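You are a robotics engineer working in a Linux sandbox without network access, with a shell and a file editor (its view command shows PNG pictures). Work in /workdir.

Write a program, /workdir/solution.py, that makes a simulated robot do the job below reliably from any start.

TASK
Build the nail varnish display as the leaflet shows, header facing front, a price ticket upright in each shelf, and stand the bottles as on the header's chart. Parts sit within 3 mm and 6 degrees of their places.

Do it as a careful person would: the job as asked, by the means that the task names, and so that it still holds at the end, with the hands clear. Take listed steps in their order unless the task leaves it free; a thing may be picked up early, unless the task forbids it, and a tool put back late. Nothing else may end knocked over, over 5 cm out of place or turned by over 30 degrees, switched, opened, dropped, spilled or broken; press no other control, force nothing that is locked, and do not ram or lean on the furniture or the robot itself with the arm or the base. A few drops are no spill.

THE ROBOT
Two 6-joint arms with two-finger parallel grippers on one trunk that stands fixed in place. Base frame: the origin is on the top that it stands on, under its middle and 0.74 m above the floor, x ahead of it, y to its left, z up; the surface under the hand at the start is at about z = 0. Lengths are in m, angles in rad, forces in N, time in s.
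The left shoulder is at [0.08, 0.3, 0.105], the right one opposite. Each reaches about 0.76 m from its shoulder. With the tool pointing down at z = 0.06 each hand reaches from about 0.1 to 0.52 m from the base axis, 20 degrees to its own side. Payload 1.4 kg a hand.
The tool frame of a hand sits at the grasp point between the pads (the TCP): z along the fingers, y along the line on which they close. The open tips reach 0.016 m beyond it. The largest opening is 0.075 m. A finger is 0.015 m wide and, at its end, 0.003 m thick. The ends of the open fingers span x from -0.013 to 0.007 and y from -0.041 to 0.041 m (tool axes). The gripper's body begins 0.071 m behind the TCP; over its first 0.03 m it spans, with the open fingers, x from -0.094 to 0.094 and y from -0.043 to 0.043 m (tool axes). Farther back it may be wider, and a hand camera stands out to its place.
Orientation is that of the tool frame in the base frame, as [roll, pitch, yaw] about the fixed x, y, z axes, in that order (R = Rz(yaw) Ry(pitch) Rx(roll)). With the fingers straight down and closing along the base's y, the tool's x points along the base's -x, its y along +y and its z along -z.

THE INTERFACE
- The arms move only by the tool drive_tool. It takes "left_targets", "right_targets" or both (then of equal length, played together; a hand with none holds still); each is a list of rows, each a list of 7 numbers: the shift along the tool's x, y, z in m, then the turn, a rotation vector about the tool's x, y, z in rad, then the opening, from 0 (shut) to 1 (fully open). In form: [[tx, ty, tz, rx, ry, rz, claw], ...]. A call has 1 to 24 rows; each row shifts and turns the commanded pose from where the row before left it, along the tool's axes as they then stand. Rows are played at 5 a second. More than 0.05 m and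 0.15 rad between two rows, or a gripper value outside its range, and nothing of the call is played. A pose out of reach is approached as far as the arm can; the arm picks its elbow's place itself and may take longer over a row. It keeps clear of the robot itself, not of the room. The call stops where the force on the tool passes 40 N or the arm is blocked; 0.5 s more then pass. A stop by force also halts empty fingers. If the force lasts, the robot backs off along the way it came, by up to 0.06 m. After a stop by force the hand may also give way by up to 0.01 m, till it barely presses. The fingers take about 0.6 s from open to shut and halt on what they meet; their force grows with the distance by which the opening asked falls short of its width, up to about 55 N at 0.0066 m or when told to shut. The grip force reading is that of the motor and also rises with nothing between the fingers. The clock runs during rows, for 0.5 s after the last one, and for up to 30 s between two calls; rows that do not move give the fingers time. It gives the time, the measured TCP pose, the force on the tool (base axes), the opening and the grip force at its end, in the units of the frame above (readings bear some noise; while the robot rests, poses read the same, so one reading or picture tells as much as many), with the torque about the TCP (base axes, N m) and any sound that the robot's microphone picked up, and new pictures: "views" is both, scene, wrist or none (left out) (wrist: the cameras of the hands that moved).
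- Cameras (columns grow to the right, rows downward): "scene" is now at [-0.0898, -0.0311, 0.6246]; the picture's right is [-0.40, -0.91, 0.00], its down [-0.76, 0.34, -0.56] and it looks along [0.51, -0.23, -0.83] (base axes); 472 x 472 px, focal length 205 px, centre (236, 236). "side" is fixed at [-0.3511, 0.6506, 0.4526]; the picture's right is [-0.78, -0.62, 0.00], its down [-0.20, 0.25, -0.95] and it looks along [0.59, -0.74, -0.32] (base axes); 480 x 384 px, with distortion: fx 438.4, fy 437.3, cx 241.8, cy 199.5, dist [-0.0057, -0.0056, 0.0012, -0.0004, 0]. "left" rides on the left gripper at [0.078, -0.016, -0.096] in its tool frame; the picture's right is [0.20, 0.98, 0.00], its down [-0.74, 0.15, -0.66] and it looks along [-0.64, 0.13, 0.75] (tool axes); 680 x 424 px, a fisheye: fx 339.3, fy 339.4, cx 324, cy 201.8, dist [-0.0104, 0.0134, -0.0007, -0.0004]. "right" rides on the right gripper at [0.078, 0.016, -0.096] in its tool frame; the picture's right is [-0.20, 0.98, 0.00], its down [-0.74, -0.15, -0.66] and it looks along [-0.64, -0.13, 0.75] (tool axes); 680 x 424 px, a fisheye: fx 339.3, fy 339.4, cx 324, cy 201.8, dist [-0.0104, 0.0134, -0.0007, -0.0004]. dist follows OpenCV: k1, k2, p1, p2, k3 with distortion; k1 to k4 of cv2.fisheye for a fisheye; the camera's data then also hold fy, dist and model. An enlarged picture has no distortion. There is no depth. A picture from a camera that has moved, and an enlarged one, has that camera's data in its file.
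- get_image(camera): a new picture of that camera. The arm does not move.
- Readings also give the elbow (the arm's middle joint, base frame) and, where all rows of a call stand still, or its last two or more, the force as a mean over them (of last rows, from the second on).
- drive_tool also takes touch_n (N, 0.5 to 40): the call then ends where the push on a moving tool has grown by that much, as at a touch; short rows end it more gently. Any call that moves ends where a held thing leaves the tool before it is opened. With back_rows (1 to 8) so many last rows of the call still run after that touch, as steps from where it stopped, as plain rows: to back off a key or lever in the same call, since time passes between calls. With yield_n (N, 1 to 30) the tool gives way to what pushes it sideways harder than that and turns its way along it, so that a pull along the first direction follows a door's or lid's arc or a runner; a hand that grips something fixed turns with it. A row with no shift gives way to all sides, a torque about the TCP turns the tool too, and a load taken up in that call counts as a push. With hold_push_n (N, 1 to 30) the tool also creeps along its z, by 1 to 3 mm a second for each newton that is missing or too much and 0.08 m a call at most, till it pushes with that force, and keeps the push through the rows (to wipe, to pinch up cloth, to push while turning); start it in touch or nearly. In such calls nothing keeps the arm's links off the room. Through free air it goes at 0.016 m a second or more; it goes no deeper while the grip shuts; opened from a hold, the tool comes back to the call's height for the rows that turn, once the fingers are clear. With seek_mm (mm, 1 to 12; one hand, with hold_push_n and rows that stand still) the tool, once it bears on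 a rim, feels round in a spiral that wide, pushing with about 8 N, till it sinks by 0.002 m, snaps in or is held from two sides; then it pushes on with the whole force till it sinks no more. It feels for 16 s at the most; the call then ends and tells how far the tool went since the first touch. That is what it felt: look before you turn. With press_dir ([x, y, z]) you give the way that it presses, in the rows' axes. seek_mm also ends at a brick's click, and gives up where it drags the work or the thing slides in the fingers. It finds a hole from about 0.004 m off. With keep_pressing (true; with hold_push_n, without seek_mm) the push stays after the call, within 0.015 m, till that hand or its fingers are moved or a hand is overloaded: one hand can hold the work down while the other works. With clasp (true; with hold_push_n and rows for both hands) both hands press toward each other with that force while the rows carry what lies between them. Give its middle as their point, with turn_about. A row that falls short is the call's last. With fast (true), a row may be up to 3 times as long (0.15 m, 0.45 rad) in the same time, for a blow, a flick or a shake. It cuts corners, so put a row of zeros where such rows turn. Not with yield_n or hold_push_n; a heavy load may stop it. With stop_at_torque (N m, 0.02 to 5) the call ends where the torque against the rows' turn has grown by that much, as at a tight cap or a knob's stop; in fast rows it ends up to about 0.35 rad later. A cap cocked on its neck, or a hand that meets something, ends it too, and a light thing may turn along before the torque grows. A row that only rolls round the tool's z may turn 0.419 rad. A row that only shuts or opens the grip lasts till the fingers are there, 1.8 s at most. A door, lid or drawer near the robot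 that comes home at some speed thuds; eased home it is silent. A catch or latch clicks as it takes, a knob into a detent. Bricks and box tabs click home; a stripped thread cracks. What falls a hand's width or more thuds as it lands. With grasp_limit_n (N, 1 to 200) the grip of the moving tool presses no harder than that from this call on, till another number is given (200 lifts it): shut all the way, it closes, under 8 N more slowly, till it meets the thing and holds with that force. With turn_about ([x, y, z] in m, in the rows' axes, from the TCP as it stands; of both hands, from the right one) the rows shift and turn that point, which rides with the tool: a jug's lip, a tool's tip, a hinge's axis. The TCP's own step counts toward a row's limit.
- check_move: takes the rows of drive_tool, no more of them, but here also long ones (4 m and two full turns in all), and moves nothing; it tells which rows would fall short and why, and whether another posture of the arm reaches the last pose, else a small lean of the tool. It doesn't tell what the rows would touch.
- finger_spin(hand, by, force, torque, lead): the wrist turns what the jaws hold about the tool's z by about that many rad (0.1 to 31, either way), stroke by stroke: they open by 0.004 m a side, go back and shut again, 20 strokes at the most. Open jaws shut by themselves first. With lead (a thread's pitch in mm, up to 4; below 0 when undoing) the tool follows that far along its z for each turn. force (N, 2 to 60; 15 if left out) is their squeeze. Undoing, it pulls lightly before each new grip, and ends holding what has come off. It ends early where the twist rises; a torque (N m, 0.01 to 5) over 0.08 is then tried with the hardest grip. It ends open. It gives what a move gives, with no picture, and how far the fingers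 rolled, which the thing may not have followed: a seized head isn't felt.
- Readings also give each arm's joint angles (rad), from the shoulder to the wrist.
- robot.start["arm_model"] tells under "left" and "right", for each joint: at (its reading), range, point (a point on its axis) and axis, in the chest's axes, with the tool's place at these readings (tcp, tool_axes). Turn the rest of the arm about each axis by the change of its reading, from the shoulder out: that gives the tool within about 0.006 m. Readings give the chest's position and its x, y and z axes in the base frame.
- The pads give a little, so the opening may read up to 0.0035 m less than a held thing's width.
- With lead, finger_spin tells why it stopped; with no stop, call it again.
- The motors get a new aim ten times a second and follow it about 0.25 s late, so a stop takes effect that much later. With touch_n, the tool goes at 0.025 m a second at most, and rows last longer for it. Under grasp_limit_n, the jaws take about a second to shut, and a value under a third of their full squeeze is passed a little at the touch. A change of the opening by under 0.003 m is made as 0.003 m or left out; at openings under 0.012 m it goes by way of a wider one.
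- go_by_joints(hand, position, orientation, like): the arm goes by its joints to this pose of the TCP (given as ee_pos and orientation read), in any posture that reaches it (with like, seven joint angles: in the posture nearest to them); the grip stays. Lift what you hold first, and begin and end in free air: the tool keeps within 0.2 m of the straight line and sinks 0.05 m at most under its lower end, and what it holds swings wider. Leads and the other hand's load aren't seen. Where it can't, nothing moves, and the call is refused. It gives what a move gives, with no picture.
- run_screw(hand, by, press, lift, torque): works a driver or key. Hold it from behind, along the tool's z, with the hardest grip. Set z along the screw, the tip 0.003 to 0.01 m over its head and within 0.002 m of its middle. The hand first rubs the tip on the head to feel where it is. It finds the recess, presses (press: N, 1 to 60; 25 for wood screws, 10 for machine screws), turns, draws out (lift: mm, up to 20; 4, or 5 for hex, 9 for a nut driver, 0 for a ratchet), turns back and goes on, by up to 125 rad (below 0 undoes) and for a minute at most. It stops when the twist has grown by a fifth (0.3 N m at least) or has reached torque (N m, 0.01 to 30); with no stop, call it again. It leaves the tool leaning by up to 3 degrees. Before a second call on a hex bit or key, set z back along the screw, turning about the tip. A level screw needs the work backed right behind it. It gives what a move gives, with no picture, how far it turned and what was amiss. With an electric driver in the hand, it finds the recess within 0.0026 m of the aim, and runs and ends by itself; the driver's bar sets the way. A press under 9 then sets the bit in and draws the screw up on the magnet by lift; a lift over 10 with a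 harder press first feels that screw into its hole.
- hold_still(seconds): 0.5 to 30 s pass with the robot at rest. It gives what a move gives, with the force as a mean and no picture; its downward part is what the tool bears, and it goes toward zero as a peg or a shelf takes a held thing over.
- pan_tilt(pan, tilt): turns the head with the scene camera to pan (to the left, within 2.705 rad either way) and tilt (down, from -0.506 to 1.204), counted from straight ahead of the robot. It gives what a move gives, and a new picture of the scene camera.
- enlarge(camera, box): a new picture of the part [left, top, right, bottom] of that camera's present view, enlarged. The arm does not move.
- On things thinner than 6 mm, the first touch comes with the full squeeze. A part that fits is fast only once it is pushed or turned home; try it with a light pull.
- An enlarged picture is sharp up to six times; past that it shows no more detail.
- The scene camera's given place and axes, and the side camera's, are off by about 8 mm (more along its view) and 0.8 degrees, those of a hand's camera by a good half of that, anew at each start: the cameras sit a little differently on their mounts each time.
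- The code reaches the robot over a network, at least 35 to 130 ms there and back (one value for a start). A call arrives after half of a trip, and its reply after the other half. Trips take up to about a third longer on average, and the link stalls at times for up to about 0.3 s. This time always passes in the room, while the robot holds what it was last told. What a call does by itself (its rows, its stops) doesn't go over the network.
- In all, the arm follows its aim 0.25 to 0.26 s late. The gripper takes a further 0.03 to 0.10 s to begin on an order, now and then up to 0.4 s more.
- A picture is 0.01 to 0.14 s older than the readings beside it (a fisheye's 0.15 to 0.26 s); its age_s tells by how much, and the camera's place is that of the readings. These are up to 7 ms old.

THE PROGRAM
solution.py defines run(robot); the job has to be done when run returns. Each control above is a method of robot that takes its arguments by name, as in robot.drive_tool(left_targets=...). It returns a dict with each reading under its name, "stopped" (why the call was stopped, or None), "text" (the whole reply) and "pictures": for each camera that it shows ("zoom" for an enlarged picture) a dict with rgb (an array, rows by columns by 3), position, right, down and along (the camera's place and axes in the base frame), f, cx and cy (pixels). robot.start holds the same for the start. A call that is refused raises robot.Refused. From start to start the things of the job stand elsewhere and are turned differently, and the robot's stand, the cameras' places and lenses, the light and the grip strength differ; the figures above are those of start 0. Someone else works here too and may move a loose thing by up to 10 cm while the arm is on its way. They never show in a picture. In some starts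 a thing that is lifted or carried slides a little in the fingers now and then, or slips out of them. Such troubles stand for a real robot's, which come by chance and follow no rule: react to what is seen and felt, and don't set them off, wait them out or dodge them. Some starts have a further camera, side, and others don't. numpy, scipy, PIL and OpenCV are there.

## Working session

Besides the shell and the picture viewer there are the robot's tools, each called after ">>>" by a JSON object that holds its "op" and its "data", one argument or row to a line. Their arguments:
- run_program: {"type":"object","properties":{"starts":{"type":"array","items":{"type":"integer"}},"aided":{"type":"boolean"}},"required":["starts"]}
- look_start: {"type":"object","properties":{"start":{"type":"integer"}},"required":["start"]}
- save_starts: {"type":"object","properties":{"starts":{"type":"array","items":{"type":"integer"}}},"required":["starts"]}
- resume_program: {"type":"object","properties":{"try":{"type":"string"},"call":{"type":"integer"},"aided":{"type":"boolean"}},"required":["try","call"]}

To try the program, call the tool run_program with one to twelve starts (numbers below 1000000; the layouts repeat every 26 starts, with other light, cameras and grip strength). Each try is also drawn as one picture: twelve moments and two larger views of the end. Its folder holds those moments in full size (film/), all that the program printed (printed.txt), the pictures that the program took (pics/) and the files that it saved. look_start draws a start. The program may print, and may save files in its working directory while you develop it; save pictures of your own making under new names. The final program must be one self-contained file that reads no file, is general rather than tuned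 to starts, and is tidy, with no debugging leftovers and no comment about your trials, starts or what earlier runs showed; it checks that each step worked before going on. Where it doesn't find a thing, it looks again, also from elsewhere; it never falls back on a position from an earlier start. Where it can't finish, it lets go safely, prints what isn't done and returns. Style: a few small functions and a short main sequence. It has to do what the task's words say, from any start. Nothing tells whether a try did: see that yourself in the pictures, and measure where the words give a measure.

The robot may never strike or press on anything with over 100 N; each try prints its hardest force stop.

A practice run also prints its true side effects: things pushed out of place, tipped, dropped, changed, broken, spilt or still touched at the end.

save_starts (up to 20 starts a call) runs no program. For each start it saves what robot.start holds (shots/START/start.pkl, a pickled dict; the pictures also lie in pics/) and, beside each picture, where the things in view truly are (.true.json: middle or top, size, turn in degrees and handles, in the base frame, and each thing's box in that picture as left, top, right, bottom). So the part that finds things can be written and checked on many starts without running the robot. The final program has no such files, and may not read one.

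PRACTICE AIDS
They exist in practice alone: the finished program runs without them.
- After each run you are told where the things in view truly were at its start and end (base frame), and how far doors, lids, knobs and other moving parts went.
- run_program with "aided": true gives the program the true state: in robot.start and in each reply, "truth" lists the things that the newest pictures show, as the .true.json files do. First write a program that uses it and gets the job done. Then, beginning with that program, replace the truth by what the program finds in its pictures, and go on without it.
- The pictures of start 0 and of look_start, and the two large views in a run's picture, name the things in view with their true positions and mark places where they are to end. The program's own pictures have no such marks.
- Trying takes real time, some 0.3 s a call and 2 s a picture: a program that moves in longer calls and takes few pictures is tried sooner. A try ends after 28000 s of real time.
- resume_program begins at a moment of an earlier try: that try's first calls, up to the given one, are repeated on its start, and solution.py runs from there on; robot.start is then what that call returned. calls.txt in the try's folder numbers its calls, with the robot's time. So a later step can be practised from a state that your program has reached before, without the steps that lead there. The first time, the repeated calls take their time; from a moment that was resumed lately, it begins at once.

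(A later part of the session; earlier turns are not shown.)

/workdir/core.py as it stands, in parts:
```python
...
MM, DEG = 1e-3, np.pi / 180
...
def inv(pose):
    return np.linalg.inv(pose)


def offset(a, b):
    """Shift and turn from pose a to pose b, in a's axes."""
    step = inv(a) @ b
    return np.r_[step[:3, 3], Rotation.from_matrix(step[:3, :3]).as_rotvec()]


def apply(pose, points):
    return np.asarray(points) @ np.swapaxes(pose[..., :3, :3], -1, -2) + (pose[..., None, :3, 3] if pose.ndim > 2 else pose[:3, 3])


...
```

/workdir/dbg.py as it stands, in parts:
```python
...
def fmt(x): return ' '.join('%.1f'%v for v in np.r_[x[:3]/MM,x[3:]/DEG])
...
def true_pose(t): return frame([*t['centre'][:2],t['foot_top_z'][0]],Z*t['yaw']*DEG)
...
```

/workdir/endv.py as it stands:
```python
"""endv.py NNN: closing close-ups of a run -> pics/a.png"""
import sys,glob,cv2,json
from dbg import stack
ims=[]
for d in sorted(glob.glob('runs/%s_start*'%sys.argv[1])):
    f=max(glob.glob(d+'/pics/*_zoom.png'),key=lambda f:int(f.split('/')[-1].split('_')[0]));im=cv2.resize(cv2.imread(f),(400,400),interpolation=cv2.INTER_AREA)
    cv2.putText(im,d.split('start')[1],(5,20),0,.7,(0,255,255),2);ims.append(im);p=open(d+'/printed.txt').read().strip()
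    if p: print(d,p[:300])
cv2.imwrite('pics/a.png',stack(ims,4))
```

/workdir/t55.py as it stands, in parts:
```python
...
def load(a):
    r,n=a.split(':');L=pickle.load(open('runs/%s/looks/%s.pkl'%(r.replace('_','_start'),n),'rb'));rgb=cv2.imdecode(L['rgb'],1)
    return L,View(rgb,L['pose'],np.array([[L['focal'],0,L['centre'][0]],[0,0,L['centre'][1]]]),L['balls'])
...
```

```bash
cd /workdir; grep -v "peck\|CHECKPOINT" runs/047_start248/log.txt | cut -c1-190 | head -150
```

```text
  74   17 c19 survey missing ['bottle']
  83   40 c22 look 002 right ba:0.72/0.99 
  88   47 c27 look 003 right ba:0.83/0.98 
  92   55 c32 look 004 right ba:0.79/0.99 
  95   59 c35 look 005 right ba:0.77/0.78 
 102   64 c38 look 006 right ba:0.01/0.88 
 111   68 c41 look 007 right ba:0.02/0.95 
 117   76 c44 look 008 right ba:0.01/0.86 
 124   80 c47 look 009 right ba:0.03/0.90 
 131   87 c50 look 010 right ba:0.02/0.99 
 141   93 c53 look 011 right ba:0.05/1.00 
 153  100 c56 look 012 right ba:0.04/1.00 
 164  115 c63 look 013 left ba:0.66/0.86 
 170  123 c68 look 014 left ba:0.76/0.95 
 174  127 c71 look 015 left ba:0.71/1.00 
 177  131 c74 look 016 left ba:0.75/0.89 
 190  137 c77 look 017 left ba:0.75/0.97 si:0.20/0.67 si:0.16/0.83 ti:0.10/0.80 ti:0.06/0.80 ti:0.05/0.72 bo:0.26/0.60 sh:0.19/0.35 LOST side side ticket ticket bottle
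 224  145 c80 look 018 left ba:0.72/0.96 he:0.19/0.68 bo:0.26/0.85 
 238  157 c83 look 019 left ba:0.75/0.94 
 248  162 c86 look 020 left ba:0.70/0.96 
 270  180 c95 look 021 right ti:0.07/0.82 
 286  186 c98 look 022 right ti:0.06/0.52 ti:0.02/0.50 
 296  191 c101 look 023 right  
 311  200 c106 look 024 right ba:0.03/0.39 
 335  210 c111 look 025 right ba:0.11/0.10 si:0.04/0.63 ti:0.02/0.84 si:0.28/0.78 ti:0.02/0.82 bo:0.43/0.35 LOST side ticket ticket
 358  224 c116 look 026 right si:0.09/0.89 
 368  234 c119 look 027 right  
 376  240 c122 look 028 right ba:0.07/0.29 
 385  243 c125 look 029 right ba:0.10/0.21 
 393  247 c128 look 030 right ba:0.07/0.19 
 407  253 c131 look 031 right ba:0.07/0.21 
 416  259 c134 look 032 right ba:0.08/0.39 
 423  263 c137 look 033 right ba:0.08/0.51 
 435  267 c140 look 034 right ba:0.16/0.50 bo:0.43/0.61 
 444  273 c143 look 035 right ba:0.09/0.70 
 453  276 c146 look 036 right ba:0.09/0.54 bo:0.43/0.62 
 466  281 c149 look 037 right ba:0.13/0.18 
 477  288 c152 look 038 right ba:0.03/0.80 bo:0.41/0.35 bo:0.45/0.50 
 485  293 c155 look 039 right  
 498  298 c158 look 040 right ba:0.09/0.48 bo:0.43/0.45 
 507  305 c161 look 041 right ba:0.03/0.85 
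 517  309 c164 look 042 right ba:0.06/0.59 
 531  313 c167 look 043 right ba:0.11/0.48 
 547  320 c170 look 044 right ba:0.06/0.45 he:0.06/0.62 LOST header
 559  328 c173 look 045 right ba:0.14/0.51 
 561  328 c173 err ba(-13,-19) si(-17,-21) si(-20,35) sh(-17,-18) sh(-21,-59) sh(-20,-19) ti(-13,-22) ti(-14,-22) ti(-17,-22) bo(-14,-22) bo(-16,-19) bo(-16,-23) bo(-15,-20) bo(-16,-21) bo(-
 561  328 c173 scene error -2.3 -0.1 3.1 -0.6 -0.3 0.1
 590  336 c186 survey missing []
 600  352 c189 look 047 right ba:0.82/0.33 
 606  357 c192 look 048 right ba:0.57/0.11 
 611  360 c195 look 049 right  
 613  360 c195 err ba(29,20) si(-15,-22) si(-15,-21) sh(-17,-18) sh(-17,-59) sh(-15,-20) he(-16,-19) ti(-14,-22) ti(-14,-23) ti(-17,-22) bo(-14,-22) bo(-16,-19) bo(-16,-23) bo(-15,-20) bo(-1
 613  360 c195 scene error 1.5 3.6 10.4 0.0 -0.7 -0.3
 619  360 c195 SITE (404 -309 0 y-172)
 629  360 c195 MOVE side 0 right 0.8 (403 -486 7 y-87) -> (473 -299 6 y-172) pad(0 22 56) w5 tilt 30
 638  377 c200 look 050 right ba:0.72/0.25 si:0.85/0.74 
 643  386 c206   settle 6 2.3 0.3 3.1 -0.3 0.4 -0.0 bias 1.1 3.0 0.0 -0.1 -0.4 -0.1
 650  395 c213 look 051 right ba:0.68/0.21 si*:0.85/0.30 
 650  395 c213   gap 4.3 hold 1.8 1.4 -2.0 -0.4 -0.7 0.8
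 658  403 c218 look 052 right ba:0.67/0.32 si*:0.83/0.42 
 673  417 c225 look 053 right ba:0.73/0.33 si*:0.91/0.42 
 685  430 c233   lower 0.9 calls 9
 687  430 c234 look 054 right ba:0.78/0.31 si*:0.79/0.27 
 693  438 c241 look 055 right ba:0.81/0.37 si0:0.84/0.81 
 693  438 c241   placed -0.2 -0.1 0.0 0.4 0.1 0.2
 699  438 c241 MOVE shelf None right 2.6 (322 -152 -2 y-92) -> (164 -2 0 y-74) pad(60 0 15) w43 tilt 20
 708  453 c248 look 056 right ba:0.71/0.36 sh:0.53/0.90 
 717  466 c258 TROUBLE in grab the fingers missed the shelf
 734  472 c271 survey missing []
 741  482 c274 look 058 right ba:0.71/0.64 
 742  482 c274 err ba(29,22) si(-12,-77) si(-15,-21) sh(-15,-19) sh(-16,-59) sh(-14,-19) he(-16,-19) ti(-14,-22) ti(-14,-23) ti(-17,-22) bo(-14,-22) bo(-16,-19) bo(-16,-23) bo(-15,-20) bo(-1
 742  482 c274 scene error 1.3 4.4 15.5 0.5 -0.9 -0.4
 746  482 c274 MOVE shelf None right 2.4 (323 -152 1 y-92) -> (131 51 0 y-42) pad(40 0 15) w43 tilt 20
 754  496 c281 look 059 right ba:0.70/0.27 sh:0.51/0.89 
 762  507 c290 look 060 right ba:0.74/0.23 sh*:0.79/0.91 
 762  507 c290   gap 42.0 hold -41.9 0.3 -1.9 -0.3 -0.2 0.5
 771  517 c295 look 061 right sh*:0.81/0.89 
 776  522 c298 look 062 right sh*:0.81/0.90 
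 786  533 c305 look 063 right sh*:0.79/0.89 
 791  540 c309   lower 1.3 calls 12
 792  540 c310 look 064 right sh*:0.78/0.90 
 797  546 c317 look 065 right sh:0.82/1.00 
 797  546 c317   placed 0.4 1.5 3.1 0.3 0.9 0.2
 797  546 c317 MOVE side 1 right 0.6 (406 -541 8 y-87) -> (335 -317 6 y-172) pad(0 22 56) w5 tilt 20
 805  558 c324 look 066 right ba:0.61/0.16 si:0.82/0.69 
 817  576 c337 look 067 right ba:0.48/0.10 si*:0.89/0.38 
 817  576 c337   gap 4.3 hold 1.2 3.8 -1.6 0.6 -0.4 1.0
 825  583 c342 look 068 right ba:0.79/0.29 si*:0.95/0.41 
 836  593 c347 look 069 right ba:0.76/0.28 si*:0.92/0.40 
 849  607 c355   lower -0.1 calls 9
 850  607 c356 look 070 right ba:0.79/0.23 si*:0.85/0.25 
 858  614 c363 look 071 right ba:0.80/0.26 si1:0.81/0.73 
 858  614 c363   placed 0.3 -0.3 -0.0 0.1 -0.0 -0.0
 858  614 c363 MOVE shelf 0 right 0.8 (132 51 3 y-42) -> (397 -253 30 y-172) pad(0 0 15) w43 tilt 20
 867  629 c372 look 072 right sh:0.84/0.95 
 876  642 c383 look 073 right sh*:0.79/0.82 
 876  642 c383   gap 42.2 hold 0.9 0.7 0.5 0.2 -0.1 0.1
 886  651 c388 look 074 right ba:0.82/0.16 sh*:0.74/0.86 si0:0.85/0.31 si1:0.98/0.12 
 896  662 c393 look 075 right ba:0.82/0.15 sh*:0.74/0.85 si0:0.76/0.37 si1:1.00/0.11 
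 907  673 c399   lower 0.1 calls 7
 908  673 c400 look 076 right ba:0.79/0.22 sh*:0.72/0.84 si0:0.93/0.20 si1:0.97/0.12 
 913  680 c407 look 077 right ba:0.79/0.28 sh0:0.82/0.86 
 913  680 c407   placed 0.5 0.3 0.1 0.1 0.1 0.3
 914  680 c407 MOVE shelf 1 right 1.3 (178 -179 0 y-153) -> (403 -298 58 y-172) pad(-20 0 15) w43 tilt 20
 918  685 c412 look 078 right ba:0.64/0.26 sh:0.78/0.78 
 928  699 c423 look 079 right ba:0.57/0.29 sh*:0.74/0.73 si0:0.74/0.28 si1:0.75/0.12 
 928  699 c423   gap 42.3 hold -0.2 1.5 -0.0 0.0 -0.2 0.3
 936  707 c428 look 080 right ba:0.76/0.10 sh*:0.75/0.73 si0:0.79/0.30 
 948  722 c435 look 081 right ba:0.76/0.10 sh*:0.75/0.73 si0:0.81/0.31 
 958  730 c440 look 082 right ba:0.73/0.10 sh*:0.78/0.73 si0:0.83/0.14 si1:1.08/0.05 
 970  740 c446   lower 1.5 calls 12
 971  740 c447 look 083 right ba:0.75/0.10 sh*:0.76/0.71 si0:0.75/0.14 si1:0.85/0.05 
 977  746 c454 look 084 right ba:0.77/0.11 sh1:0.80/0.78 
 977  746 c454   placed -0.2 -0.3 0.0 0.1 -0.0 0.4
 979  746 c454 MOVE shelf None right 1.4 (394 5 0 y86) -> (131 -112 0 y-2) pad(0 0 15) w43 tilt 20
 985  757 c461 look 085 right sh:0.83/0.87 
 998  776 c476 look 086 right sh*:0.73/0.86 
 998  776 c476   gap 42.5 hold 0.2 -1.4 3.5 -0.2 -0.3 0.0
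1006  784 c481 look 087 right ba:0.57/0.29 sh*:0.77/0.86 
1015  794 c486 look 088 right ba:0.57/0.32 sh*:0.79/0.86 
1024  805 c492   lower 0.1 calls 7
1025  805 c493 look 089 right ba:0.61/0.21 sh*:0.74/0.86 
1031  812 c500 look 090 right ba:0.56/0.30 sh:0.82/0.90 
1031  812 c500   placed -0.6 1.2 0.0 0.1 -0.0 0.3
1031  812 c500 MOVE shelf 2 right 1.6 (131 -111 0 y-2) -> (406 -343 86 y-172) pad(-20 0 15) w43 tilt 20
1039  825 c507 look 091 right sh:0.80/0.81 
1047  838 c518 look 092 right sh*:0.75/0.72 
1047  838 c518   gap 42.2 hold -1.7 0.4 -0.9 -0.0 0.1 0.8
1057  848 c523 look 093 right sh*:0.76/0.71 si1:0.84/0.10 
1067  858 c528 look 094 right sh*:0.75/0.74 si1:0.83/0.10 
1078  869 c534   lower 0.1 calls 7
1081  869 c535 look 095 right sh*:0.74/0.71 si0:0.53/0.06 si1:0.79/0.16 
1086  876 c542 look 096 right sh2:0.82/0.82 
1086  876 c542   placed -0.9 1.1 0.6 0.1 0.1 -0.2
1087  876 c542 TROUBLE in next_move the header cannot be brought to its place
1087  876 c542 TROUBLE in next_move the header cannot be brought to its place
1087  876 c542 TROUBLE in next_move the header cannot be brought to its place
1087  876 c542 TROUBLE in next_move the header cannot be brought to its place
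1087  876 c542 TROUBLE in next_move the header cannot be brought to its place
1087  876 c542 TROUBLE in next_move the header cannot be brought to its place
1087  876 c542 TROUBLE in next_move the header cannot be brought to its place
1087  876 c542 TROUBLE in next_move the header cannot be brought to its place
1087  876 c542 TROUBLE in next_move the header cannot be brought to its place
1087  876 c542 PRINT Stopped: the header cannot be brought to its place
1089  881 c544 PRINT Not done: header 1, ticket 1, ticket 2, ticket 3, bottle 1, bottle 2, bottle 3, bottle 4, bottle 5, bottle 6, bottle 7, bottle 8, bottle 9
```

```bash
cd /workdir; python3 endv.py 047; ls runs/047_start248; cat runs/047_start248/printed.txt | head
```

```text
calls.txt
film
film.png
joints.txt
log.txt
looks
pics
printed.txt
solution.py
w173.pkl
w195.pkl
w241.pkl
w363.pkl
w407.pkl
w454.pkl
w542.pkl
w544.pkl
```

View /workdir/pics/a.png

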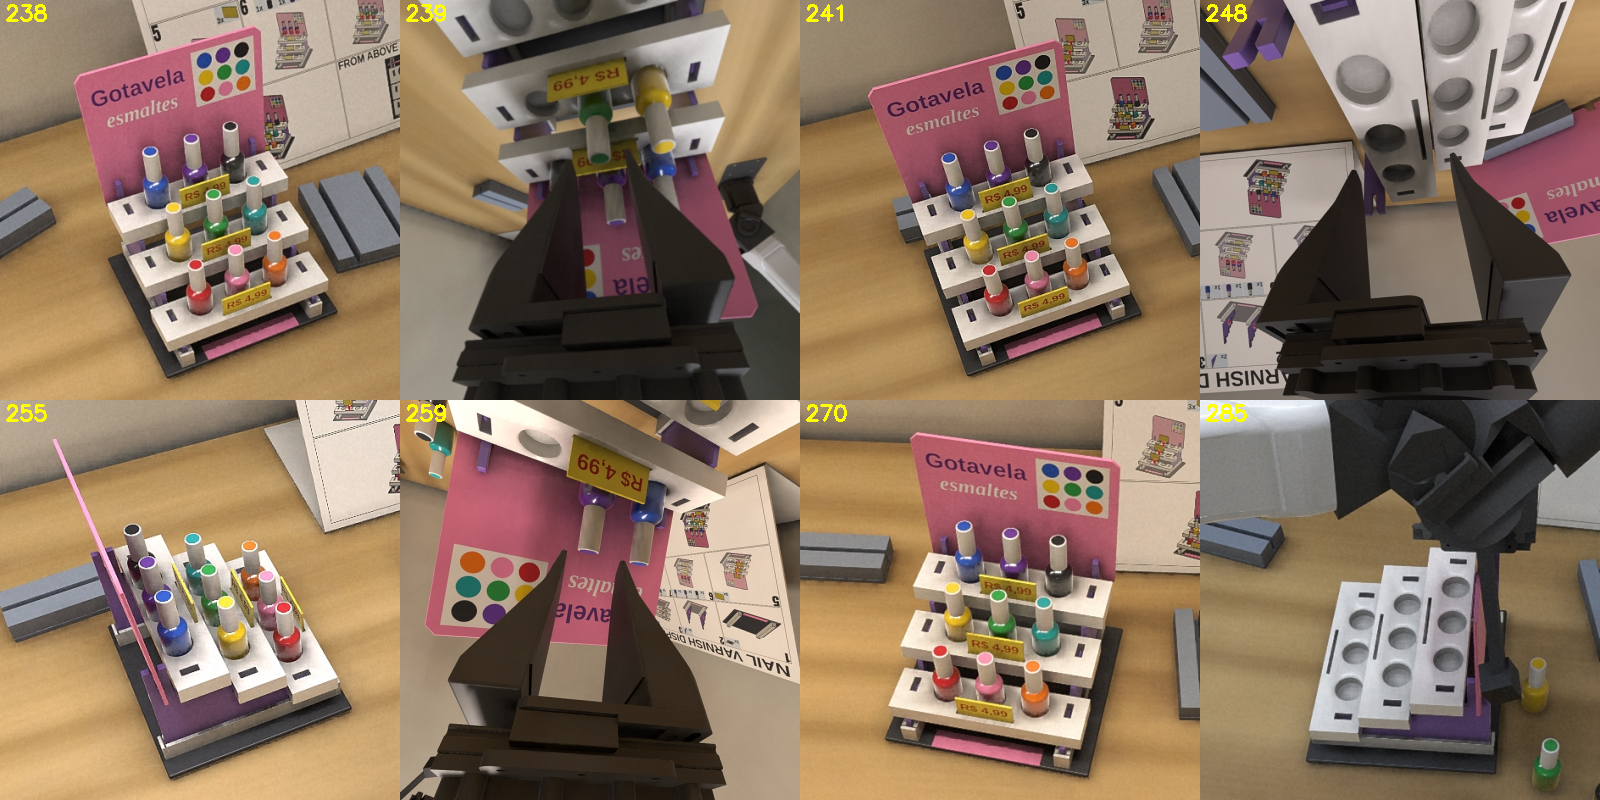

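```bash
cd /workdir; cat m2.py; cat dbg.py; cat ed.py; cat build.py; cat sumr.py
```

```text
"""m2.py run start name name ... -> pics/a.png"""
import sys,glob,cv2,numpy as np
from dbg import stack
ims=[]
for a in sys.argv[2:]:
    s,n=a.split(':');f=glob.glob('runs/%s_start%s*/looks/%s*.jpg'%(sys.argv[1],s,n))[0];im=cv2.imread(f)
    if im.shape[1]>1000: im=im[150:850,150:1500];im=cv2.resize(im,None,fx=1000/1350,fy=1000/1350,interpolation=cv2.INTER_AREA)[:500];parts=[im[:,:500].copy(),im[:,500:].copy()]
    else: parts=[cv2.resize(im,(500,500),interpolation=cv2.INTER_AREA)]
    cv2.putText(parts[0],a,(5,20),0,.6,(0,255,255),2);ims+=parts
cv2.imwrite('pics/a.png',stack(ims,2 if len(ims)<5 else 3 if len(ims) in(5,6) and not any('s' in a for a in sys.argv[2:]) else 4))
import pickle,time,glob,sys,os
from core import *
import core
np.set_printoptions(precision=3,suppress=True,linewidth=200)
def draw(view,kind,pose,im,boxes=NO_BOXES,col=(0,255,0),scale=1):
    pose=facing(view,kind,pose)
    P,_,_=seen_edges(view,SHAPES[kind],pose,boxes)
    for u in view.pixels(apply(pose,P)): cv2.circle(im,tuple(((u+.5)*scale*16-8).astype(int).tolist()),10,col,-1,cv2.LINE_AA,4)
def bgr(view): return np.clip(view.image,0,255).astype(np.uint8)[...,::-1].copy()
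def stack(ims,cols):
    h=max(i.shape[0] for i in ims);w=max(i.shape[1] for i in ims);W=np.zeros((h*((len(ims)+cols-1)//cols),w*cols,3),np.uint8)
    for k,i in enumerate(ims): W[k//cols*h:k//cols*h+i.shape[0],k%cols*w:k%cols*w+i.shape[1]]=i
    return W
def fmt(x): return ' '.join('%.1f'%v for v in np.r_[x[:3]/MM,x[3:]/DEG])
def pp(T): return '(%.0f %.0f %.0f y%.0f)'%(*T[:3,3]/MM,yaw_of(T)/DEG)
def kind_of(name): return [k for k,n in (('base','base'),('side','side'),('shelf','shelf'),('header','header'),('ticket','ticket'),('bottle','varnish')) if n in name][0]
def true_pose(t): return frame([*t['centre'][:2],t['foot_top_z'][0]],Z*t['yaw']*DEG)
def save_world(w,name,calls=0):
    import copy
    r=w.robot;w.robot=None;w.cart=2
    for a in w.arms: a.robot=None
    room=w.room;w.room=copy.copy(room);w.room.fields={};w.room.view=copy.copy(room.view);w.room.view.maps={};w.room.view.image=np.clip(room.view.image,0,255).astype(np.uint8)
    pickle.dump(w,open(name,'wb'));w.robot=r;w.room=room
    for a in w.arms: a.robot=r
def load_world(name,robot=None):
    w=pickle.load(open(name,'rb'));w.robot=robot;w.room.view.image=w.room.view.image.astype(np.float32)
    for a in w.arms:
        a.__dict__.setdefault('adrift',False)
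        if not getattr(w,'cart',0): a.bias=np.zeros(6)
    for k,a in enumerate(w.arms): a.robot=robot;a.errors=w.errors[24*k:24*k+24]
    if getattr(w,'cart',0)<2:
        P=w.room.view.pose;w.scene_error=P@inv(P@inv(w.scene_error));w.cart=2
    w.room=Room(w.room.view);w.map_room();return w
def sub(f,a,b):
    s=open(f).read();assert s.count(a)==1,(f,a,s.count(a));open(f,'w').write(s.replace(a,b))
def span(f,a,b,new):
    s=open(f).read();i=s.index(a);j=s.index(b,i+1) if b else len(s);open(f,'w').write(s[:i]+new+s[j:])
import glob
G,PA,V,A,W,P,K,J=sorted(glob.glob('/workdir/src/*.py'))
import glob,sys
src=''.join(open(f).read() for f in sorted(glob.glob('/workdir/src/*.py'))).rstrip()+'\n'
open('/workdir/core.py','w').write(src)
if len(sys.argv)>1: open('/workdir/solution.py','w').write(''.join(l for l in src.splitlines(True) if 'probe(' not in l))
"""short summary of runs: python3 sumr.py 024"""
import sys,glob,re,collections
for d in sorted(glob.glob('/workdir/runs/%s_*'%sys.argv[1]),key=lambda d:int(d.split('start')[-1])%26):
    try: L=open(d+'/log.txt').read().splitlines()
    except FileNotFoundError: print(d,'no log');continue
    s=int(d.split('start')[-1]);last=[l for l in L if re.match(r' *\d+ +\d+ c',l)][-1].split()
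    low=collections.defaultdict(list);k=None;ev=[]
    for l in L:
        p=l.split()
        if len(p)<4: continue
        if p[3]=='MOVE':
            k=p[4][:2]
            if p[5]=='None': ev.append('%s aside-%s'%(p[2],p[4]))
        if p[3]=='lower': low[k].append(p[6]+('' if float(p[4])<4 else '!'))
        if p[3] in('TROUBLE','PRINT','CRASH','STOPPED') or 'LOST' in l or p[3]=='TEXT' and 'stopped' not in l: ev.append(p[2]+' '+(' '.join(p[3:])[:70] if 'LOST' not in l else l[l.index('LOST'):]).replace('TROUBLE in','T').replace('the ',''))
    print('== %d (L%d) real %s sim %s'%(s,s%26,last[0],last[1]),' '.join('%s:%s'%(k,','.join(v)) for k,v in low.items()))
    n=int(sys.argv[2]) if len(sys.argv)>2 else 6
    for e in ev if len(ev)<=n else ev[:n-2]+['... %d more'%(len(ev)-n)]+ev[-2:]: print('    ',e)
```

```bash
cd /workdir; for s in 259; do awk '/MOVE header/{p=1} /MOVE ticket/{p=0} p' runs/047_start$s/log.txt | cut -c1-170 | head -120; done
```

```text
1204  895 c550 MOVE header 0 left 0.9 (495 354 5 y-101) -> (356 29 90 y-178) pad(0 0 115) w3 tilt 50
1210  904 c557 look 085 left he:0.80/0.70 
1222  922 c568 look 086 left he*:0.78/0.29 
1224  922 c570 glance 087g ba:0.00/0.00 he*:0.64/0.79 si1:0.00/0.00 si0:0.00/0.00 base -0.0 0.0 0.0 0.0 0.0 0.0 | load 2.3 0.5 -0.9 0.2 -0.6 -0.2 | -0.0 -0.0
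1224  922 c570   gap 2.2 hold 3.5 0.2 -1.9 0.4 -0.5 -0.2
1231  928 c573 look 088 left he*:0.80/0.28 si0:0.85/0.14 
1232  928 c575 glance 089g ba:0.71/0.31 base 0.1 2.6 -0.1 -0.0 -0.0 -0.0 | load 0.0 0.0 0.0 -0.0 -0.0 -0.0 | 
1248  944 c582 look 090 left he*:0.77/0.29 si0:0.84/0.08 
1249  944 c584 glance 091g ba:0.74/0.29 base 0.2 2.6 0.1 -0.0 -0.0 -0.0 | load 0.0 0.0 -0.0 0.0 -0.0 -0.0 | 
1260  953 c588    peck goal 12 0.1 1.5 10.9 0.1 0.0 -0.1 aside [0. 0.] way 0
1264  956 c590    peck goal 4 -0.9 1.6 8.5 0.5 0.3 0.1 aside [0. 0.] way 0
1266  956 c591 look 092 left he*:0.84/0.38 si0:1.01/0.08 
1267  956 c593 glance 093g ba:0.72/0.31 base -0.2 2.3 -0.8 -0.0 0.0 0.0 | load -0.0 -0.0 0.0 -0.0 0.0 -0.0 | 
1267  956 c593    peck goal 4 -1.4 1.3 8.7 0.5 0.2 0.2 aside [0. 0.] way 0
1283  968 c599    peck goal 6 0.3 1.3 8.8 0.8 0.4 0.0 aside [ 0.7 -0.4] way 0
1284  968 c600 look 094 left he*:0.84/0.29 si0:1.05/0.07 
1286  968 c602 glance 095g ba:0.74/0.27 base -0.2 2.2 -0.6 0.0 -0.1 0.0 | load 0.0 0.0 0.0 0.0 -0.0 0.0 | 
1286  968 c602    peck goal 6 0.0 1.6 9.1 0.8 0.2 -0.1 aside [ 0.7 -0.4] way 0
1302  979 c608    peck goal -2 -1.0 2.0 10.1 1.3 1.2 0.0 aside [ 0.7 -0.4] way 0
1303  979 c609 look 096 left he*:0.84/0.36 si0:0.96/0.07 
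1305  979 c611 glance 097g ba:0.73/0.27 base -0.1 2.2 -0.6 0.0 -0.0 0.0 | load 0.0 0.0 -0.0 0.0 -0.0 -0.0 | 
1305  979 c611    peck goal -2 -0.6 2.0 9.9 1.2 1.1 0.1 aside [ 0.7 -0.4] way 0
1329  995 c619    peck goal 12 -4.4 1.6 17.5 0.9 1.4 0.4 aside [ 0.7 -1.5] way 0
1331  995 c620 look 098 left he*:0.81/0.29 si0:0.86/0.10 
1332  995 c622 glance 099g ba:0.72/0.28 base 0.1 2.5 -0.1 -0.0 -0.0 0.0 | load -0.0 0.0 0.0 0.0 0.0 0.0 | 
1332  995 c622    peck goal 12 -4.5 1.7 17.6 0.9 1.4 0.5 aside [ 0.7 -1.5] way 0
1350 1006 c628    peck goal 4 -0.1 1.5 9.2 1.3 0.5 -0.3 aside [ 0.7 -1.5] way 0
1351 1006 c629 look 100 left he*:0.84/0.31 si0:0.97/0.08 
1352 1006 c631 glance 101g ba:0.73/0.28 base -0.0 2.3 -0.5 0.0 -0.1 0.0 | load 0.0 0.0 -0.0 -0.0 -0.0 0.0 | 
1352 1006 c631    peck goal 4 0.4 1.3 9.4 1.3 0.4 -0.2 aside [ 0.7 -1.5] way 0
1369 1017 c637    peck goal 6 -1.2 0.9 9.6 0.9 0.6 -0.1 aside [ 0.7 -2.2] way 0
1370 1017 c638 look 102 left he*:0.82/0.36 si0:0.96/0.08 
1371 1017 c640 glance 103g ba:0.72/0.30 base -0.2 2.3 -0.8 -0.0 0.0 -0.0 | load 0.0 0.0 0.0 -0.0 -0.0 -0.0 | 
1371 1017 c640    peck goal 6 -0.5 0.9 9.4 1.0 0.5 -0.0 aside [ 0.7 -2.2] way 0
1388 1028 c646    peck goal -2 -2.4 1.5 10.0 1.8 1.2 -0.2 aside [ 0.7 -2.2] way 0
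1389 1028 c647 look 104 left he*:0.82/0.34 si0:0.96/0.07 
1391 1028 c649 glance 105g ba:0.74/0.27 base 0.1 2.4 -0.2 -0.0 -0.0 0.1 | load 0.0 0.0 0.0 -0.0 -0.0 -0.0 | 
1391 1028 c649    peck goal -2 -2.2 1.1 9.8 1.7 1.2 -0.2 aside [ 0.7 -2.2] way 0
1408 1040 c655    peck goal 7 -0.0 0.5 9.3 0.8 0.4 -0.2 aside [ 2.  -2.8] way 0
1413 1044 c657    peck goal -1 -1.4 0.8 9.5 1.8 1.1 -0.1 aside [ 2.  -2.8] way 0
1415 1044 c658 look 106 left he*:0.82/0.36 si0:0.97/0.07 
1416 1044 c660 glance 107g ba:0.73/0.27 base 0.1 2.4 -0.2 -0.0 -0.0 0.0 | load 0.0 0.0 -0.0 0.0 0.0 0.0 | 
1416 1044 c660    peck goal -1 -1.0 1.0 9.8 1.8 1.0 -0.2 aside [ 2.  -2.8] way 0
1427 1051 c664   lower 8.8 calls 83
1434 1055 c667 look 108 left he*:0.77/0.32 
1435 1055 c669 glance 109g ba:0.72/0.31 base -0.1 2.5 -0.3 0.0 -0.0 -0.0 | load -0.0 0.0 0.0 -0.0 -0.0 0.0 | 
1451 1070 c676 look 110 left he*:0.79/0.29 si0:0.88/0.11 
1452 1070 c678 glance 111g ba:0.76/0.28 base -0.0 2.5 -0.2 0.1 -0.0 -0.1 | load 0.0 0.0 0.0 0.0 0.0 0.0 | 
1463 1079 c682    peck goal 12 -1.0 1.5 9.0 0.2 0.1 -0.2 aside [0. 0.] way 0
1466 1082 c684    peck goal 4 -2.8 1.9 9.5 0.6 0.7 -0.1 aside [0. 0.] way 0
1468 1082 c685 look 112 left he*:0.82/0.34 si0:0.98/0.07 
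1469 1082 c687 glance 113g ba:0.72/0.31 base -0.2 2.3 -0.8 -0.0 0.0 -0.0 | load 0.0 0.0 0.0 -0.0 0.0 0.0 | 
1469 1082 c687    peck goal 4 -2.0 1.5 9.2 0.6 0.2 0.1 aside [0. 0.] way 0
1483 1094 c693    peck goal 7 0.6 1.1 9.3 0.7 0.4 -0.0 aside [ 1.2 -1.3] way 0
1488 1097 c695    peck goal -1 -2.6 1.4 10.2 1.4 1.4 0.0 aside [ 1.2 -1.3] way 0
1489 1097 c696 look 114 left he*:0.84/0.34 si0:0.98/0.07 
1491 1097 c698 glance 115g ba:0.72/0.30 base -0.2 2.3 -0.7 -0.0 0.0 0.0 | load 0.0 0.0 -0.0 -0.0 -0.0 -0.0 | 
1491 1097 c698    peck goal -1 -2.5 1.6 10.3 1.3 1.3 -0.0 aside [ 1.2 -1.3] way 0
1514 1113 c706    peck goal 12 3.2 0.8 11.0 0.3 0.1 0.1 aside [ 2.7 -1.4] way 0
1518 1116 c708    peck goal 4 1.1 1.3 9.6 0.7 0.7 -0.2 aside [ 2.7 -1.4] way 0
1520 1116 c709 look 116 left he*:0.83/0.32 si0:0.97/0.07 
1521 1116 c711 glance 117g ba:0.74/0.26 base -0.1 2.2 -0.5 0.0 -0.0 0.0 | load 0.0 0.0 0.0 0.0 -0.0 -0.0 | 
1521 1116 c711    peck goal 4 1.2 1.4 9.7 0.8 0.6 -0.2 aside [ 2.7 -1.4] way 0
1538 1128 c717    peck goal 7 2.3 1.7 9.5 0.8 0.4 -0.3 aside [ 2.5 -1.8] way 0
1543 1132 c719    peck goal -1 -0.6 1.2 10.0 1.5 1.3 -0.0 aside [ 2.5 -1.8] way 0
1544 1132 c720 look 118 left he*:0.82/0.34 si0:0.95/0.07 
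1546 1132 c722 glance 119g ba:0.73/0.27 base 0.0 2.4 -0.3 0.0 -0.1 0.1 | load -0.0 -0.0 0.0 -0.0 -0.0 0.0 | 
1546 1132 c722    peck goal -1 0.4 1.4 10.0 1.5 1.1 -0.1 aside [ 2.5 -1.8] way 0
1567 1143 c728    peck goal 7 1.0 1.0 10.0 0.8 0.6 -0.1 aside [ 3. -3.] way 0
1572 1147 c730    peck goal -1 -0.2 1.3 10.5 1.9 1.4 -0.2 aside [ 3. -3.] way 0
1574 1147 c731 look 120 left he*:0.80/0.32 si0:0.92/0.07 
1575 1147 c733 glance 121g ba:0.73/0.27 base 0.2 2.5 -0.1 0.1 -0.1 -0.0 | load -0.0 -0.0 0.0 -0.0 0.0 0.0 | 
1575 1147 c733    peck goal -1 -0.9 1.0 10.4 1.9 1.4 -0.0 aside [ 3. -3.] way 0
1587 1155 c737   lower 8.4 calls 62
1593 1159 c740 look 122 left he*:0.74/0.34 si0:0.90/0.07 
1594 1159 c742 glance 123g ba:0.73/0.28 base -0.1 2.5 -0.2 0.0 -0.0 -0.0 | load -0.0 0.0 -0.0 0.0 0.0 -0.0 | 
1609 1174 c749 look 124 left he*:0.78/0.37 si0:0.87/0.11 
1611 1174 c751 glance 125g ba:0.71/0.31 base -0.1 2.5 -0.3 0.0 -0.0 -0.0 | load -0.0 -0.0 0.0 -0.0 0.0 -0.0 | 
1621 1183 c755    peck goal 12 0.1 2.3 11.9 0.4 0.2 -0.0 aside [0. 0.] way 0
1626 1186 c757    peck goal 4 -3.0 2.9 9.5 0.9 0.8 -0.3 aside [0. 0.] way 0
1627 1186 c758 look 126 left he*:0.82/0.35 si0:1.01/0.06 
1629 1186 c760 glance 127g ba:0.71/0.29 base 0.1 2.4 -0.2 -0.0 -0.0 0.1 | load -0.0 0.0 0.0 -0.0 0.0 -0.0 | 
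1629 1186 c760    peck goal 4 -2.9 2.4 9.3 0.8 0.7 -0.2 aside [0. 0.] way 0
1645 1198 c766    peck goal 7 -1.2 2.0 9.5 0.9 0.6 -0.3 aside [ 1.3 -1.5] way 0
1650 1201 c768    peck goal -1 -4.2 1.5 10.1 1.3 1.5 -0.2 aside [ 1.3 -1.5] way 0
1651 1201 c769 look 128 left he*:0.82/0.31 si0:0.92/0.07 
1653 1201 c771 glance 129g ba:0.73/0.27 base 0.1 2.3 -0.3 -0.0 -0.0 0.0 | load -0.0 0.0 0.0 -0.0 -0.0 -0.0 | 
1653 1201 c771    peck goal -1 -4.3 1.5 10.4 1.2 1.4 -0.2 aside [ 1.3 -1.5] way 0
1676 1217 c779    peck goal 12 1.4 1.4 10.1 0.4 0.0 -0.2 aside [ 3. -3.] way 0
1681 1221 c781    peck goal 4 -0.5 1.2 9.8 1.4 0.9 -0.1 aside [ 3. -3.] way 0
1682 1221 c782 look 130 left he*:0.83/0.35 si0:0.95/0.07 
1683 1221 c784 glance 131g ba:0.73/0.27 base 0.1 2.4 -0.2 0.0 -0.0 0.0 | load 0.0 0.0 -0.0 -0.0 -0.0 0.0 | 
1683 1221 c784    peck goal 4 0.0 1.6 9.9 1.5 0.7 -0.1 aside [ 3. -3.] way 0
1700 1232 c790    peck goal 7 0.9 1.8 9.7 0.8 0.2 -0.3 aside [ 3.  -2.6] way 0
1705 1236 c792    peck goal -1 -1.9 1.9 10.2 1.5 1.3 -0.1 aside [ 3.  -2.6] way 0
1706 1236 c793 look 132 left he*:0.81/0.34 si0:0.94/0.07 
1707 1236 c795 glance 133g ba:0.74/0.27 base 0.0 2.4 -0.3 -0.0 -0.0 0.1 | load 0.0 0.0 0.0 0.0 -0.0 -0.0 | 
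1707 1236 c795    peck goal -1 -1.8 1.5 10.3 1.4 1.2 -0.0 aside [ 3.  -2.6] way 0
1732 1252 c803    peck goal 12 2.0 0.6 11.1 0.7 0.1 -0.2 aside [ 3. -3.] way 0
1737 1255 c805    peck goal 4 2.1 2.2 10.0 1.1 0.6 -0.4 aside [ 3. -3.] way 0
1738 1255 c806 look 134 left he*:0.82/0.31 si0:0.99/0.07 
1740 1255 c808 glance 135g ba:0.74/0.27 base -0.1 2.2 -0.6 0.0 -0.1 0.1 | load -0.0 0.0 0.0 -0.0 -0.0 0.0 | 
1740 1255 c808    peck goal 4 2.3 2.2 9.8 1.1 0.5 -0.4 aside [ 3. -3.] way 0
1750 1262 c812   lower 9.0 calls 64
1756 1267 c815 look 136 left he*:0.75/0.31 
1757 1267 c817 glance 137g ba:0.75/0.28 base 0.2 2.6 0.1 -0.0 -0.1 -0.0 | load 0.0 0.0 0.0 -0.0 -0.0 0.0 | 
1772 1282 c824 look 138 left he*:0.77/0.35 si0:0.90/0.09 
1773 1282 c826 glance 139g ba:0.76/0.28 base 0.2 2.6 0.2 -0.0 -0.1 -0.0 | load -0.0 -0.0 0.0 -0.0 -0.0 -0.0 | 
1785 1291 c830    peck goal 12 -1.7 1.2 10.2 -0.3 0.1 0.0 aside [0. 0.] way 0
1791 1294 c832    peck goal 4 -4.8 1.4 9.7 0.6 0.9 -0.0 aside [0. 0.] way 0
1792 1294 c833 look 140 left he*:0.82/0.34 si0:0.94/0.08 
1793 1294 c835 glance 141g ba:0.73/0.28 base -0.0 2.4 -0.4 -0.0 -0.0 0.1 | load -0.0 -0.0 0.0 0.0 0.0 -0.0 | 
1793 1294 c835    peck goal 4 -4.0 1.5 9.8 0.5 0.5 -0.0 aside [0. 0.] way 0
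1809 1306 c841    peck goal 7 -1.5 1.9 10.1 0.6 0.6 0.1 aside [ 2.4 -1.6] way 0
1810 1306 c842 look 142 left he*:0.80/0.36 si0:1.03/0.06 
1812 1306 c844 glance 143g ba:0.73/0.27 base -0.1 2.3 -0.5 0.0 -0.0 0.1 | load 0.0 0.0 -0.0 0.0 -0.0 0.0 | 
1812 1306 c844    peck goal 7 -1.5 2.0 9.1 0.6 -0.1 0.0 aside [ 2.4 -1.6] way 0
1829 1317 c850    peck goal -1 -2.0 1.7 10.0 1.3 1.2 0.0 aside [ 2.4 -1.6] way 0
1830 1317 c851 look 144 left he*:0.82/0.37 si0:0.95/0.06 
1831 1317 c853 glance 145g ba:0.73/0.27 base -0.0 2.4 -0.4 -0.0 -0.0 0.1 | load 0.0 0.0 -0.0 -0.0 -0.0 0.0 | 
```

```bash
cd /workdir; python3 m2.py 047 259:085 259:086 259:087g 259:090 259:092 259:093g; awk '/MOVE header/{p=1} /MOVE ticket/{p=0} p' runs/047_start259/log.txt | grep -v "look\|glance" | tail -32 | cut -c1-150
```

```text
2212 1560 c1028    peck goal 12 -1.3 1.6 10.0 -0.0 0.0 -0.1 aside [-0.6 -0.3] way 0
2217 1564 c1030    peck goal 4 -2.5 1.7 10.0 0.6 0.7 0.0 aside [-0.6 -0.3] way 0
2220 1564 c1033    peck goal 4 -2.5 1.9 10.2 0.6 0.6 0.0 aside [-0.6 -0.3] way 0
2243 1580 c1041    peck goal 12 0.5 0.9 11.6 0.6 0.1 -0.1 aside [ 0.7 -2. ] way 0
2248 1583 c1043    peck goal 4 0.8 2.1 10.1 1.1 0.6 -0.2 aside [ 0.7 -2. ] way 0
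2250 1583 c1046    peck goal 4 1.3 2.0 9.9 1.1 0.4 -0.2 aside [ 0.7 -2. ] way 0
2274 1599 c1054    peck goal 12 -0.3 1.1 11.4 0.5 0.1 -0.2 aside [ 0.5 -3. ] way 0
2279 1602 c1056    peck goal 4 -1.9 2.1 10.3 1.1 0.8 -0.4 aside [ 0.5 -3. ] way 0
2282 1602 c1059    peck goal 4 -1.9 1.9 10.4 1.1 0.8 -0.4 aside [ 0.5 -3. ] way 0
2294 1610 c1063   lower 9.1 calls 68
2324 1633 c1079    peck goal 12 -1.4 0.5 14.0 -0.0 0.3 0.1 aside [0. 0.] way 0
2329 1637 c1081    peck goal 4 -2.5 1.9 10.4 0.5 0.7 -0.2 aside [0. 0.] way 0
2331 1637 c1084    peck goal 4 -2.4 1.8 10.3 0.5 0.7 -0.2 aside [0. 0.] way 0
2355 1653 c1092    peck goal 12 -5.6 1.6 23.9 1.2 2.1 0.8 aside [ 3.  -0.3] way 0
2357 1653 c1095    peck goal 12 -5.6 1.6 24.2 1.2 2.0 0.7 aside [ 3.  -0.3] way 0
2380 1668 c1103    peck goal 12 -2.6 1.6 19.6 0.5 1.3 0.5 aside [3.  0.6] way 0
2382 1668 c1106    peck goal 12 -2.4 1.2 19.4 0.5 1.3 0.5 aside [3.  0.6] way 0
2405 1683 c1114    peck goal 12 2.5 1.1 14.3 0.1 0.2 0.1 aside [3.  0.4] way 0
2409 1687 c1116    peck goal 4 1.4 0.4 9.8 0.5 0.5 0.0 aside [3.  0.4] way 0
2412 1687 c1119    peck goal 4 2.3 0.9 10.4 0.7 0.3 0.0 aside [3.  0.4] way 0
2428 1698 c1125    peck goal 7 2.0 1.5 10.8 0.6 0.2 -0.0 aside [ 2.5 -0.4] way 0
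2431 1698 c1128    peck goal 7 1.1 1.5 10.4 0.5 0.4 0.0 aside [ 2.5 -0.4] way 0
2448 1709 c1134    peck goal -1 -0.4 1.3 10.5 0.9 0.9 -0.1 aside [ 2.5 -0.4] way 0
2451 1709 c1137    peck goal -1 -0.1 1.3 10.4 0.9 0.7 -0.2 aside [ 2.5 -0.4] way 0
2462 1717 c1141   lower 9.6 calls 69
2491 1740 c1157    peck goal 12 -2.6 1.4 13.6 0.3 0.3 0.2 aside [0. 0.] way 0
2496 1743 c1159    peck goal 4 -1.9 1.0 5.3 0.3 0.4 0.2 aside [0. 0.] way 0
2501 1747 c1161    peck goal -3 -3.3 1.7 3.1 1.1 1.1 0.1 aside [0. 0.] way 0
2505 1747 c1164    peck goal -3 -3.0 1.7 2.9 1.1 0.9 0.2 aside [0. 0.] way 0
2517 1754 c1168   lower 1.8 calls 18
2529 1762 c1178   placed -0.3 1.3 -0.5 -1.5 -0.1 0.6
2529 1762 c1178 CHECKPOINT
```

View /workdir/pics/a.png

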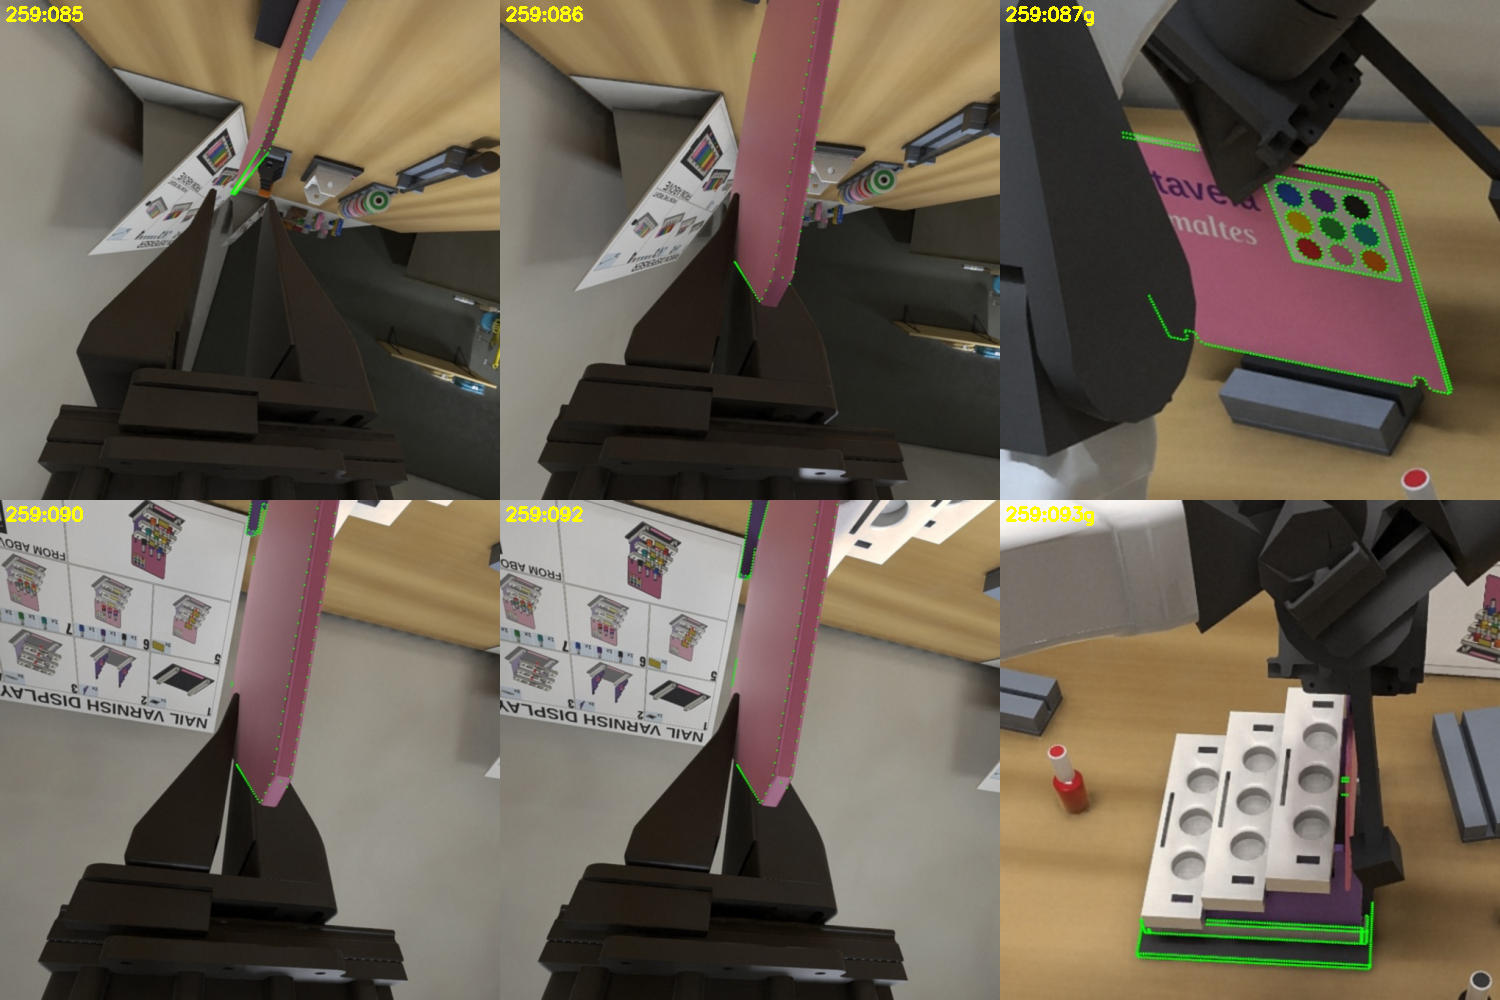

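```bash
cd /workdir; cat > t62.py <<'E'
from dbg import *
run=sys.argv[1];a,b=int(sys.argv[2]),int(sys.argv[3]);h0=None
for f in sorted(glob.glob('runs/%s/looks/*.pkl'%run)):
    n=int(os.path.basename(f)[:3])
    if a<=n<=b:
        d=pickle.load(open(f,'rb'))
        L=[x for x in d['fits'] if x[4]]
        if not L: continue
        h=inv(d['tool'])@L[0][1]
        if h0 is None: h0=h
        tr=[t for t in d['truth'] or [] if 'header' in t['name']];ba=[t for t in d['truth'] or [] if 'base' in t['name']]
        s=''
        if tr and ba:
            B=true_pose(ba[0]);c=np.array(tr[0]['centre']);s='true centre in base '+str(np.round(apply(inv(B),c)/MM,1))+' z %s'%tr[0]['foot_top_z']
        eb=[x for x in d['pre']['things'] if x[0]=='base'][0][1]
        print(os.path.basename(f)[:4],'%.2f'%L[0][2],'hold',fmt(offset(h0,h)),'| est centre',np.round(apply(inv(eb)@L[0][1],[0,0,.0675])/MM,1),s)
E
python3 t62.py 047_start259 86 125; python3 - <<'E'
import pickle
d=pickle.load(open('/workdir/runs/047_start259/looks/093g.pkl','rb'));print([t for t in d['truth'] if 'header' in t['name']])
E
```

```text
086. 0.78 hold 0.0 0.0 0.0 0.0 0.0 -0.0 | est centre [-150.8 -249.7  106.7] true centre in base [-149.8 -250.9  108. ] z [0.04, 0.176]
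087g 0.64 hold 2.3 0.5 -0.9 0.2 -0.6 -0.2 | est centre [-150.7 -248.1  105.7] true centre in base [-149.8 -250.9  108. ] z [0.04, 0.176]
088. 0.80 hold 0.3 0.2 -0.1 0.0 0.0 0.3 | est centre [ -3.2  69.4 187.9] true centre in base [ -2.7  66.1 189. ] z [0.121, 0.257]
090. 0.77 hold -3.1 -0.1 0.4 0.1 -0.4 -0.3 | est centre [ -2.5  70.7 197.2] true centre in base [  2.4  68.  198. ] z [0.13, 0.266]
092. 0.84 hold -3.5 -0.5 0.6 0.1 -0.6 -0.2 | est centre [ -1.1  70.2 166.2] true centre in base [  4.4  68.9 167. ] z [0.099, 0.236]
094. 0.84 hold -3.8 -0.2 1.0 0.1 -0.8 -0.3 | est centre [  0.3  70.1 166.6] true centre in base [  6.4  68.8 167. ] z [0.099, 0.236]
096. 0.84 hold -3.4 -0.2 0.9 0.1 -0.9 -0.3 | est centre [  0.7  70.1 167.4] true centre in base [  6.4  68.8 169. ] z [0.098, 0.239]
098. 0.81 hold -3.5 -0.1 1.0 0.1 -0.9 -0.3 | est centre [ -2.8  70.2 175. ] true centre in base [  2.3  67.  176. ] z [0.105, 0.247]
100. 0.84 hold -3.0 -0.2 1.2 0.1 -1.0 -0.2 | est centre [  0.9  69.3 166.9] true centre in base [  6.4  67.8 168. ] z [0.099, 0.237]
102. 0.82 hold -2.3 -0.2 1.0 0.2 -1.2 -0.2 | est centre [  0.   69.2 166.9] true centre in base [  6.4  67.8 168. ] z [0.099, 0.237]
104. 0.82 hold -2.1 -0.6 0.8 0.1 -1.3 -0.2 | est centre [ -0.8  68.6 167.2] true centre in base [  5.4  67.9 169. ] z [0.098, 0.239]
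106. 0.82 hold -1.8 -0.5 1.1 0.1 -1.4 -0.3 | est centre [  0.2  68.3 167.2] true centre in base [  6.3  66.8 168. ] z [0.098, 0.238]
108. 0.77 hold -1.8 0.1 1.3 0.2 -1.4 -0.3 | est centre [ -0.8  70.6 195.5] true centre in base [  5.4  67.9 196. ] z [0.127, 0.265]
110. 0.79 hold -2.1 -0.2 1.2 0.1 -1.3 -0.4 | est centre [ -0.6  69.7 196.1] true centre in base [  4.3  66.9 197. ] z [0.128, 0.265]
112. 0.82 hold -1.3 -0.6 0.9 0.1 -1.8 -0.2 | est centre [ -1.7  70.2 166.7] true centre in base [  3.4  68.9 168. ] z [0.099, 0.237]
114. 0.84 hold -1.2 -0.5 1.0 0.1 -1.8 -0.3 | est centre [ -0.9  69.5 167.7] true centre in base [  4.4  67.9 169. ] z [0.098, 0.24]
116. 0.83 hold -1.1 -0.4 1.1 0.2 -1.9 -0.3 | est centre [  1.9  70.  167.2] true centre in base [  8.4  68.7 168. ] z [0.099, 0.238]
118. 0.82 hold -0.1 -0.3 1.2 0.2 -2.2 -0.3 | est centre [  1.7  69.1 167.5] true centre in base [  7.4  67.8 169. ] z [0.098, 0.239]
120. 0.80 hold -0.8 -0.6 1.1 0.1 -2.2 -0.2 | est centre [  0.7  68.3 167.9] true centre in base [  6.3  66.8 169. ] z [0.098, 0.24]
122. 0.74 hold -0.1 -0.0 1.4 0.2 -2.3 -0.1 | est centre [ -0.7  69.8 193.5] true centre in base [  5.4  68.9 194. ] z [0.125, 0.262]
124. 0.78 hold 0.3 0.2 1.0 0.2 -2.3 -0.2 | est centre [ -0.6  68.1 194.5] true centre in base [  5.3  65.9 195. ] z [0.126, 0.264]
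[{'name': 'pink header card', 'centre': [0.333, 0.03, 0.167], 'size': [0.172, 0.003, 0.135], 'yaw': -178.0, 'tilt': 1, 'foot_top_z': [0.099, 0.236]}]
```

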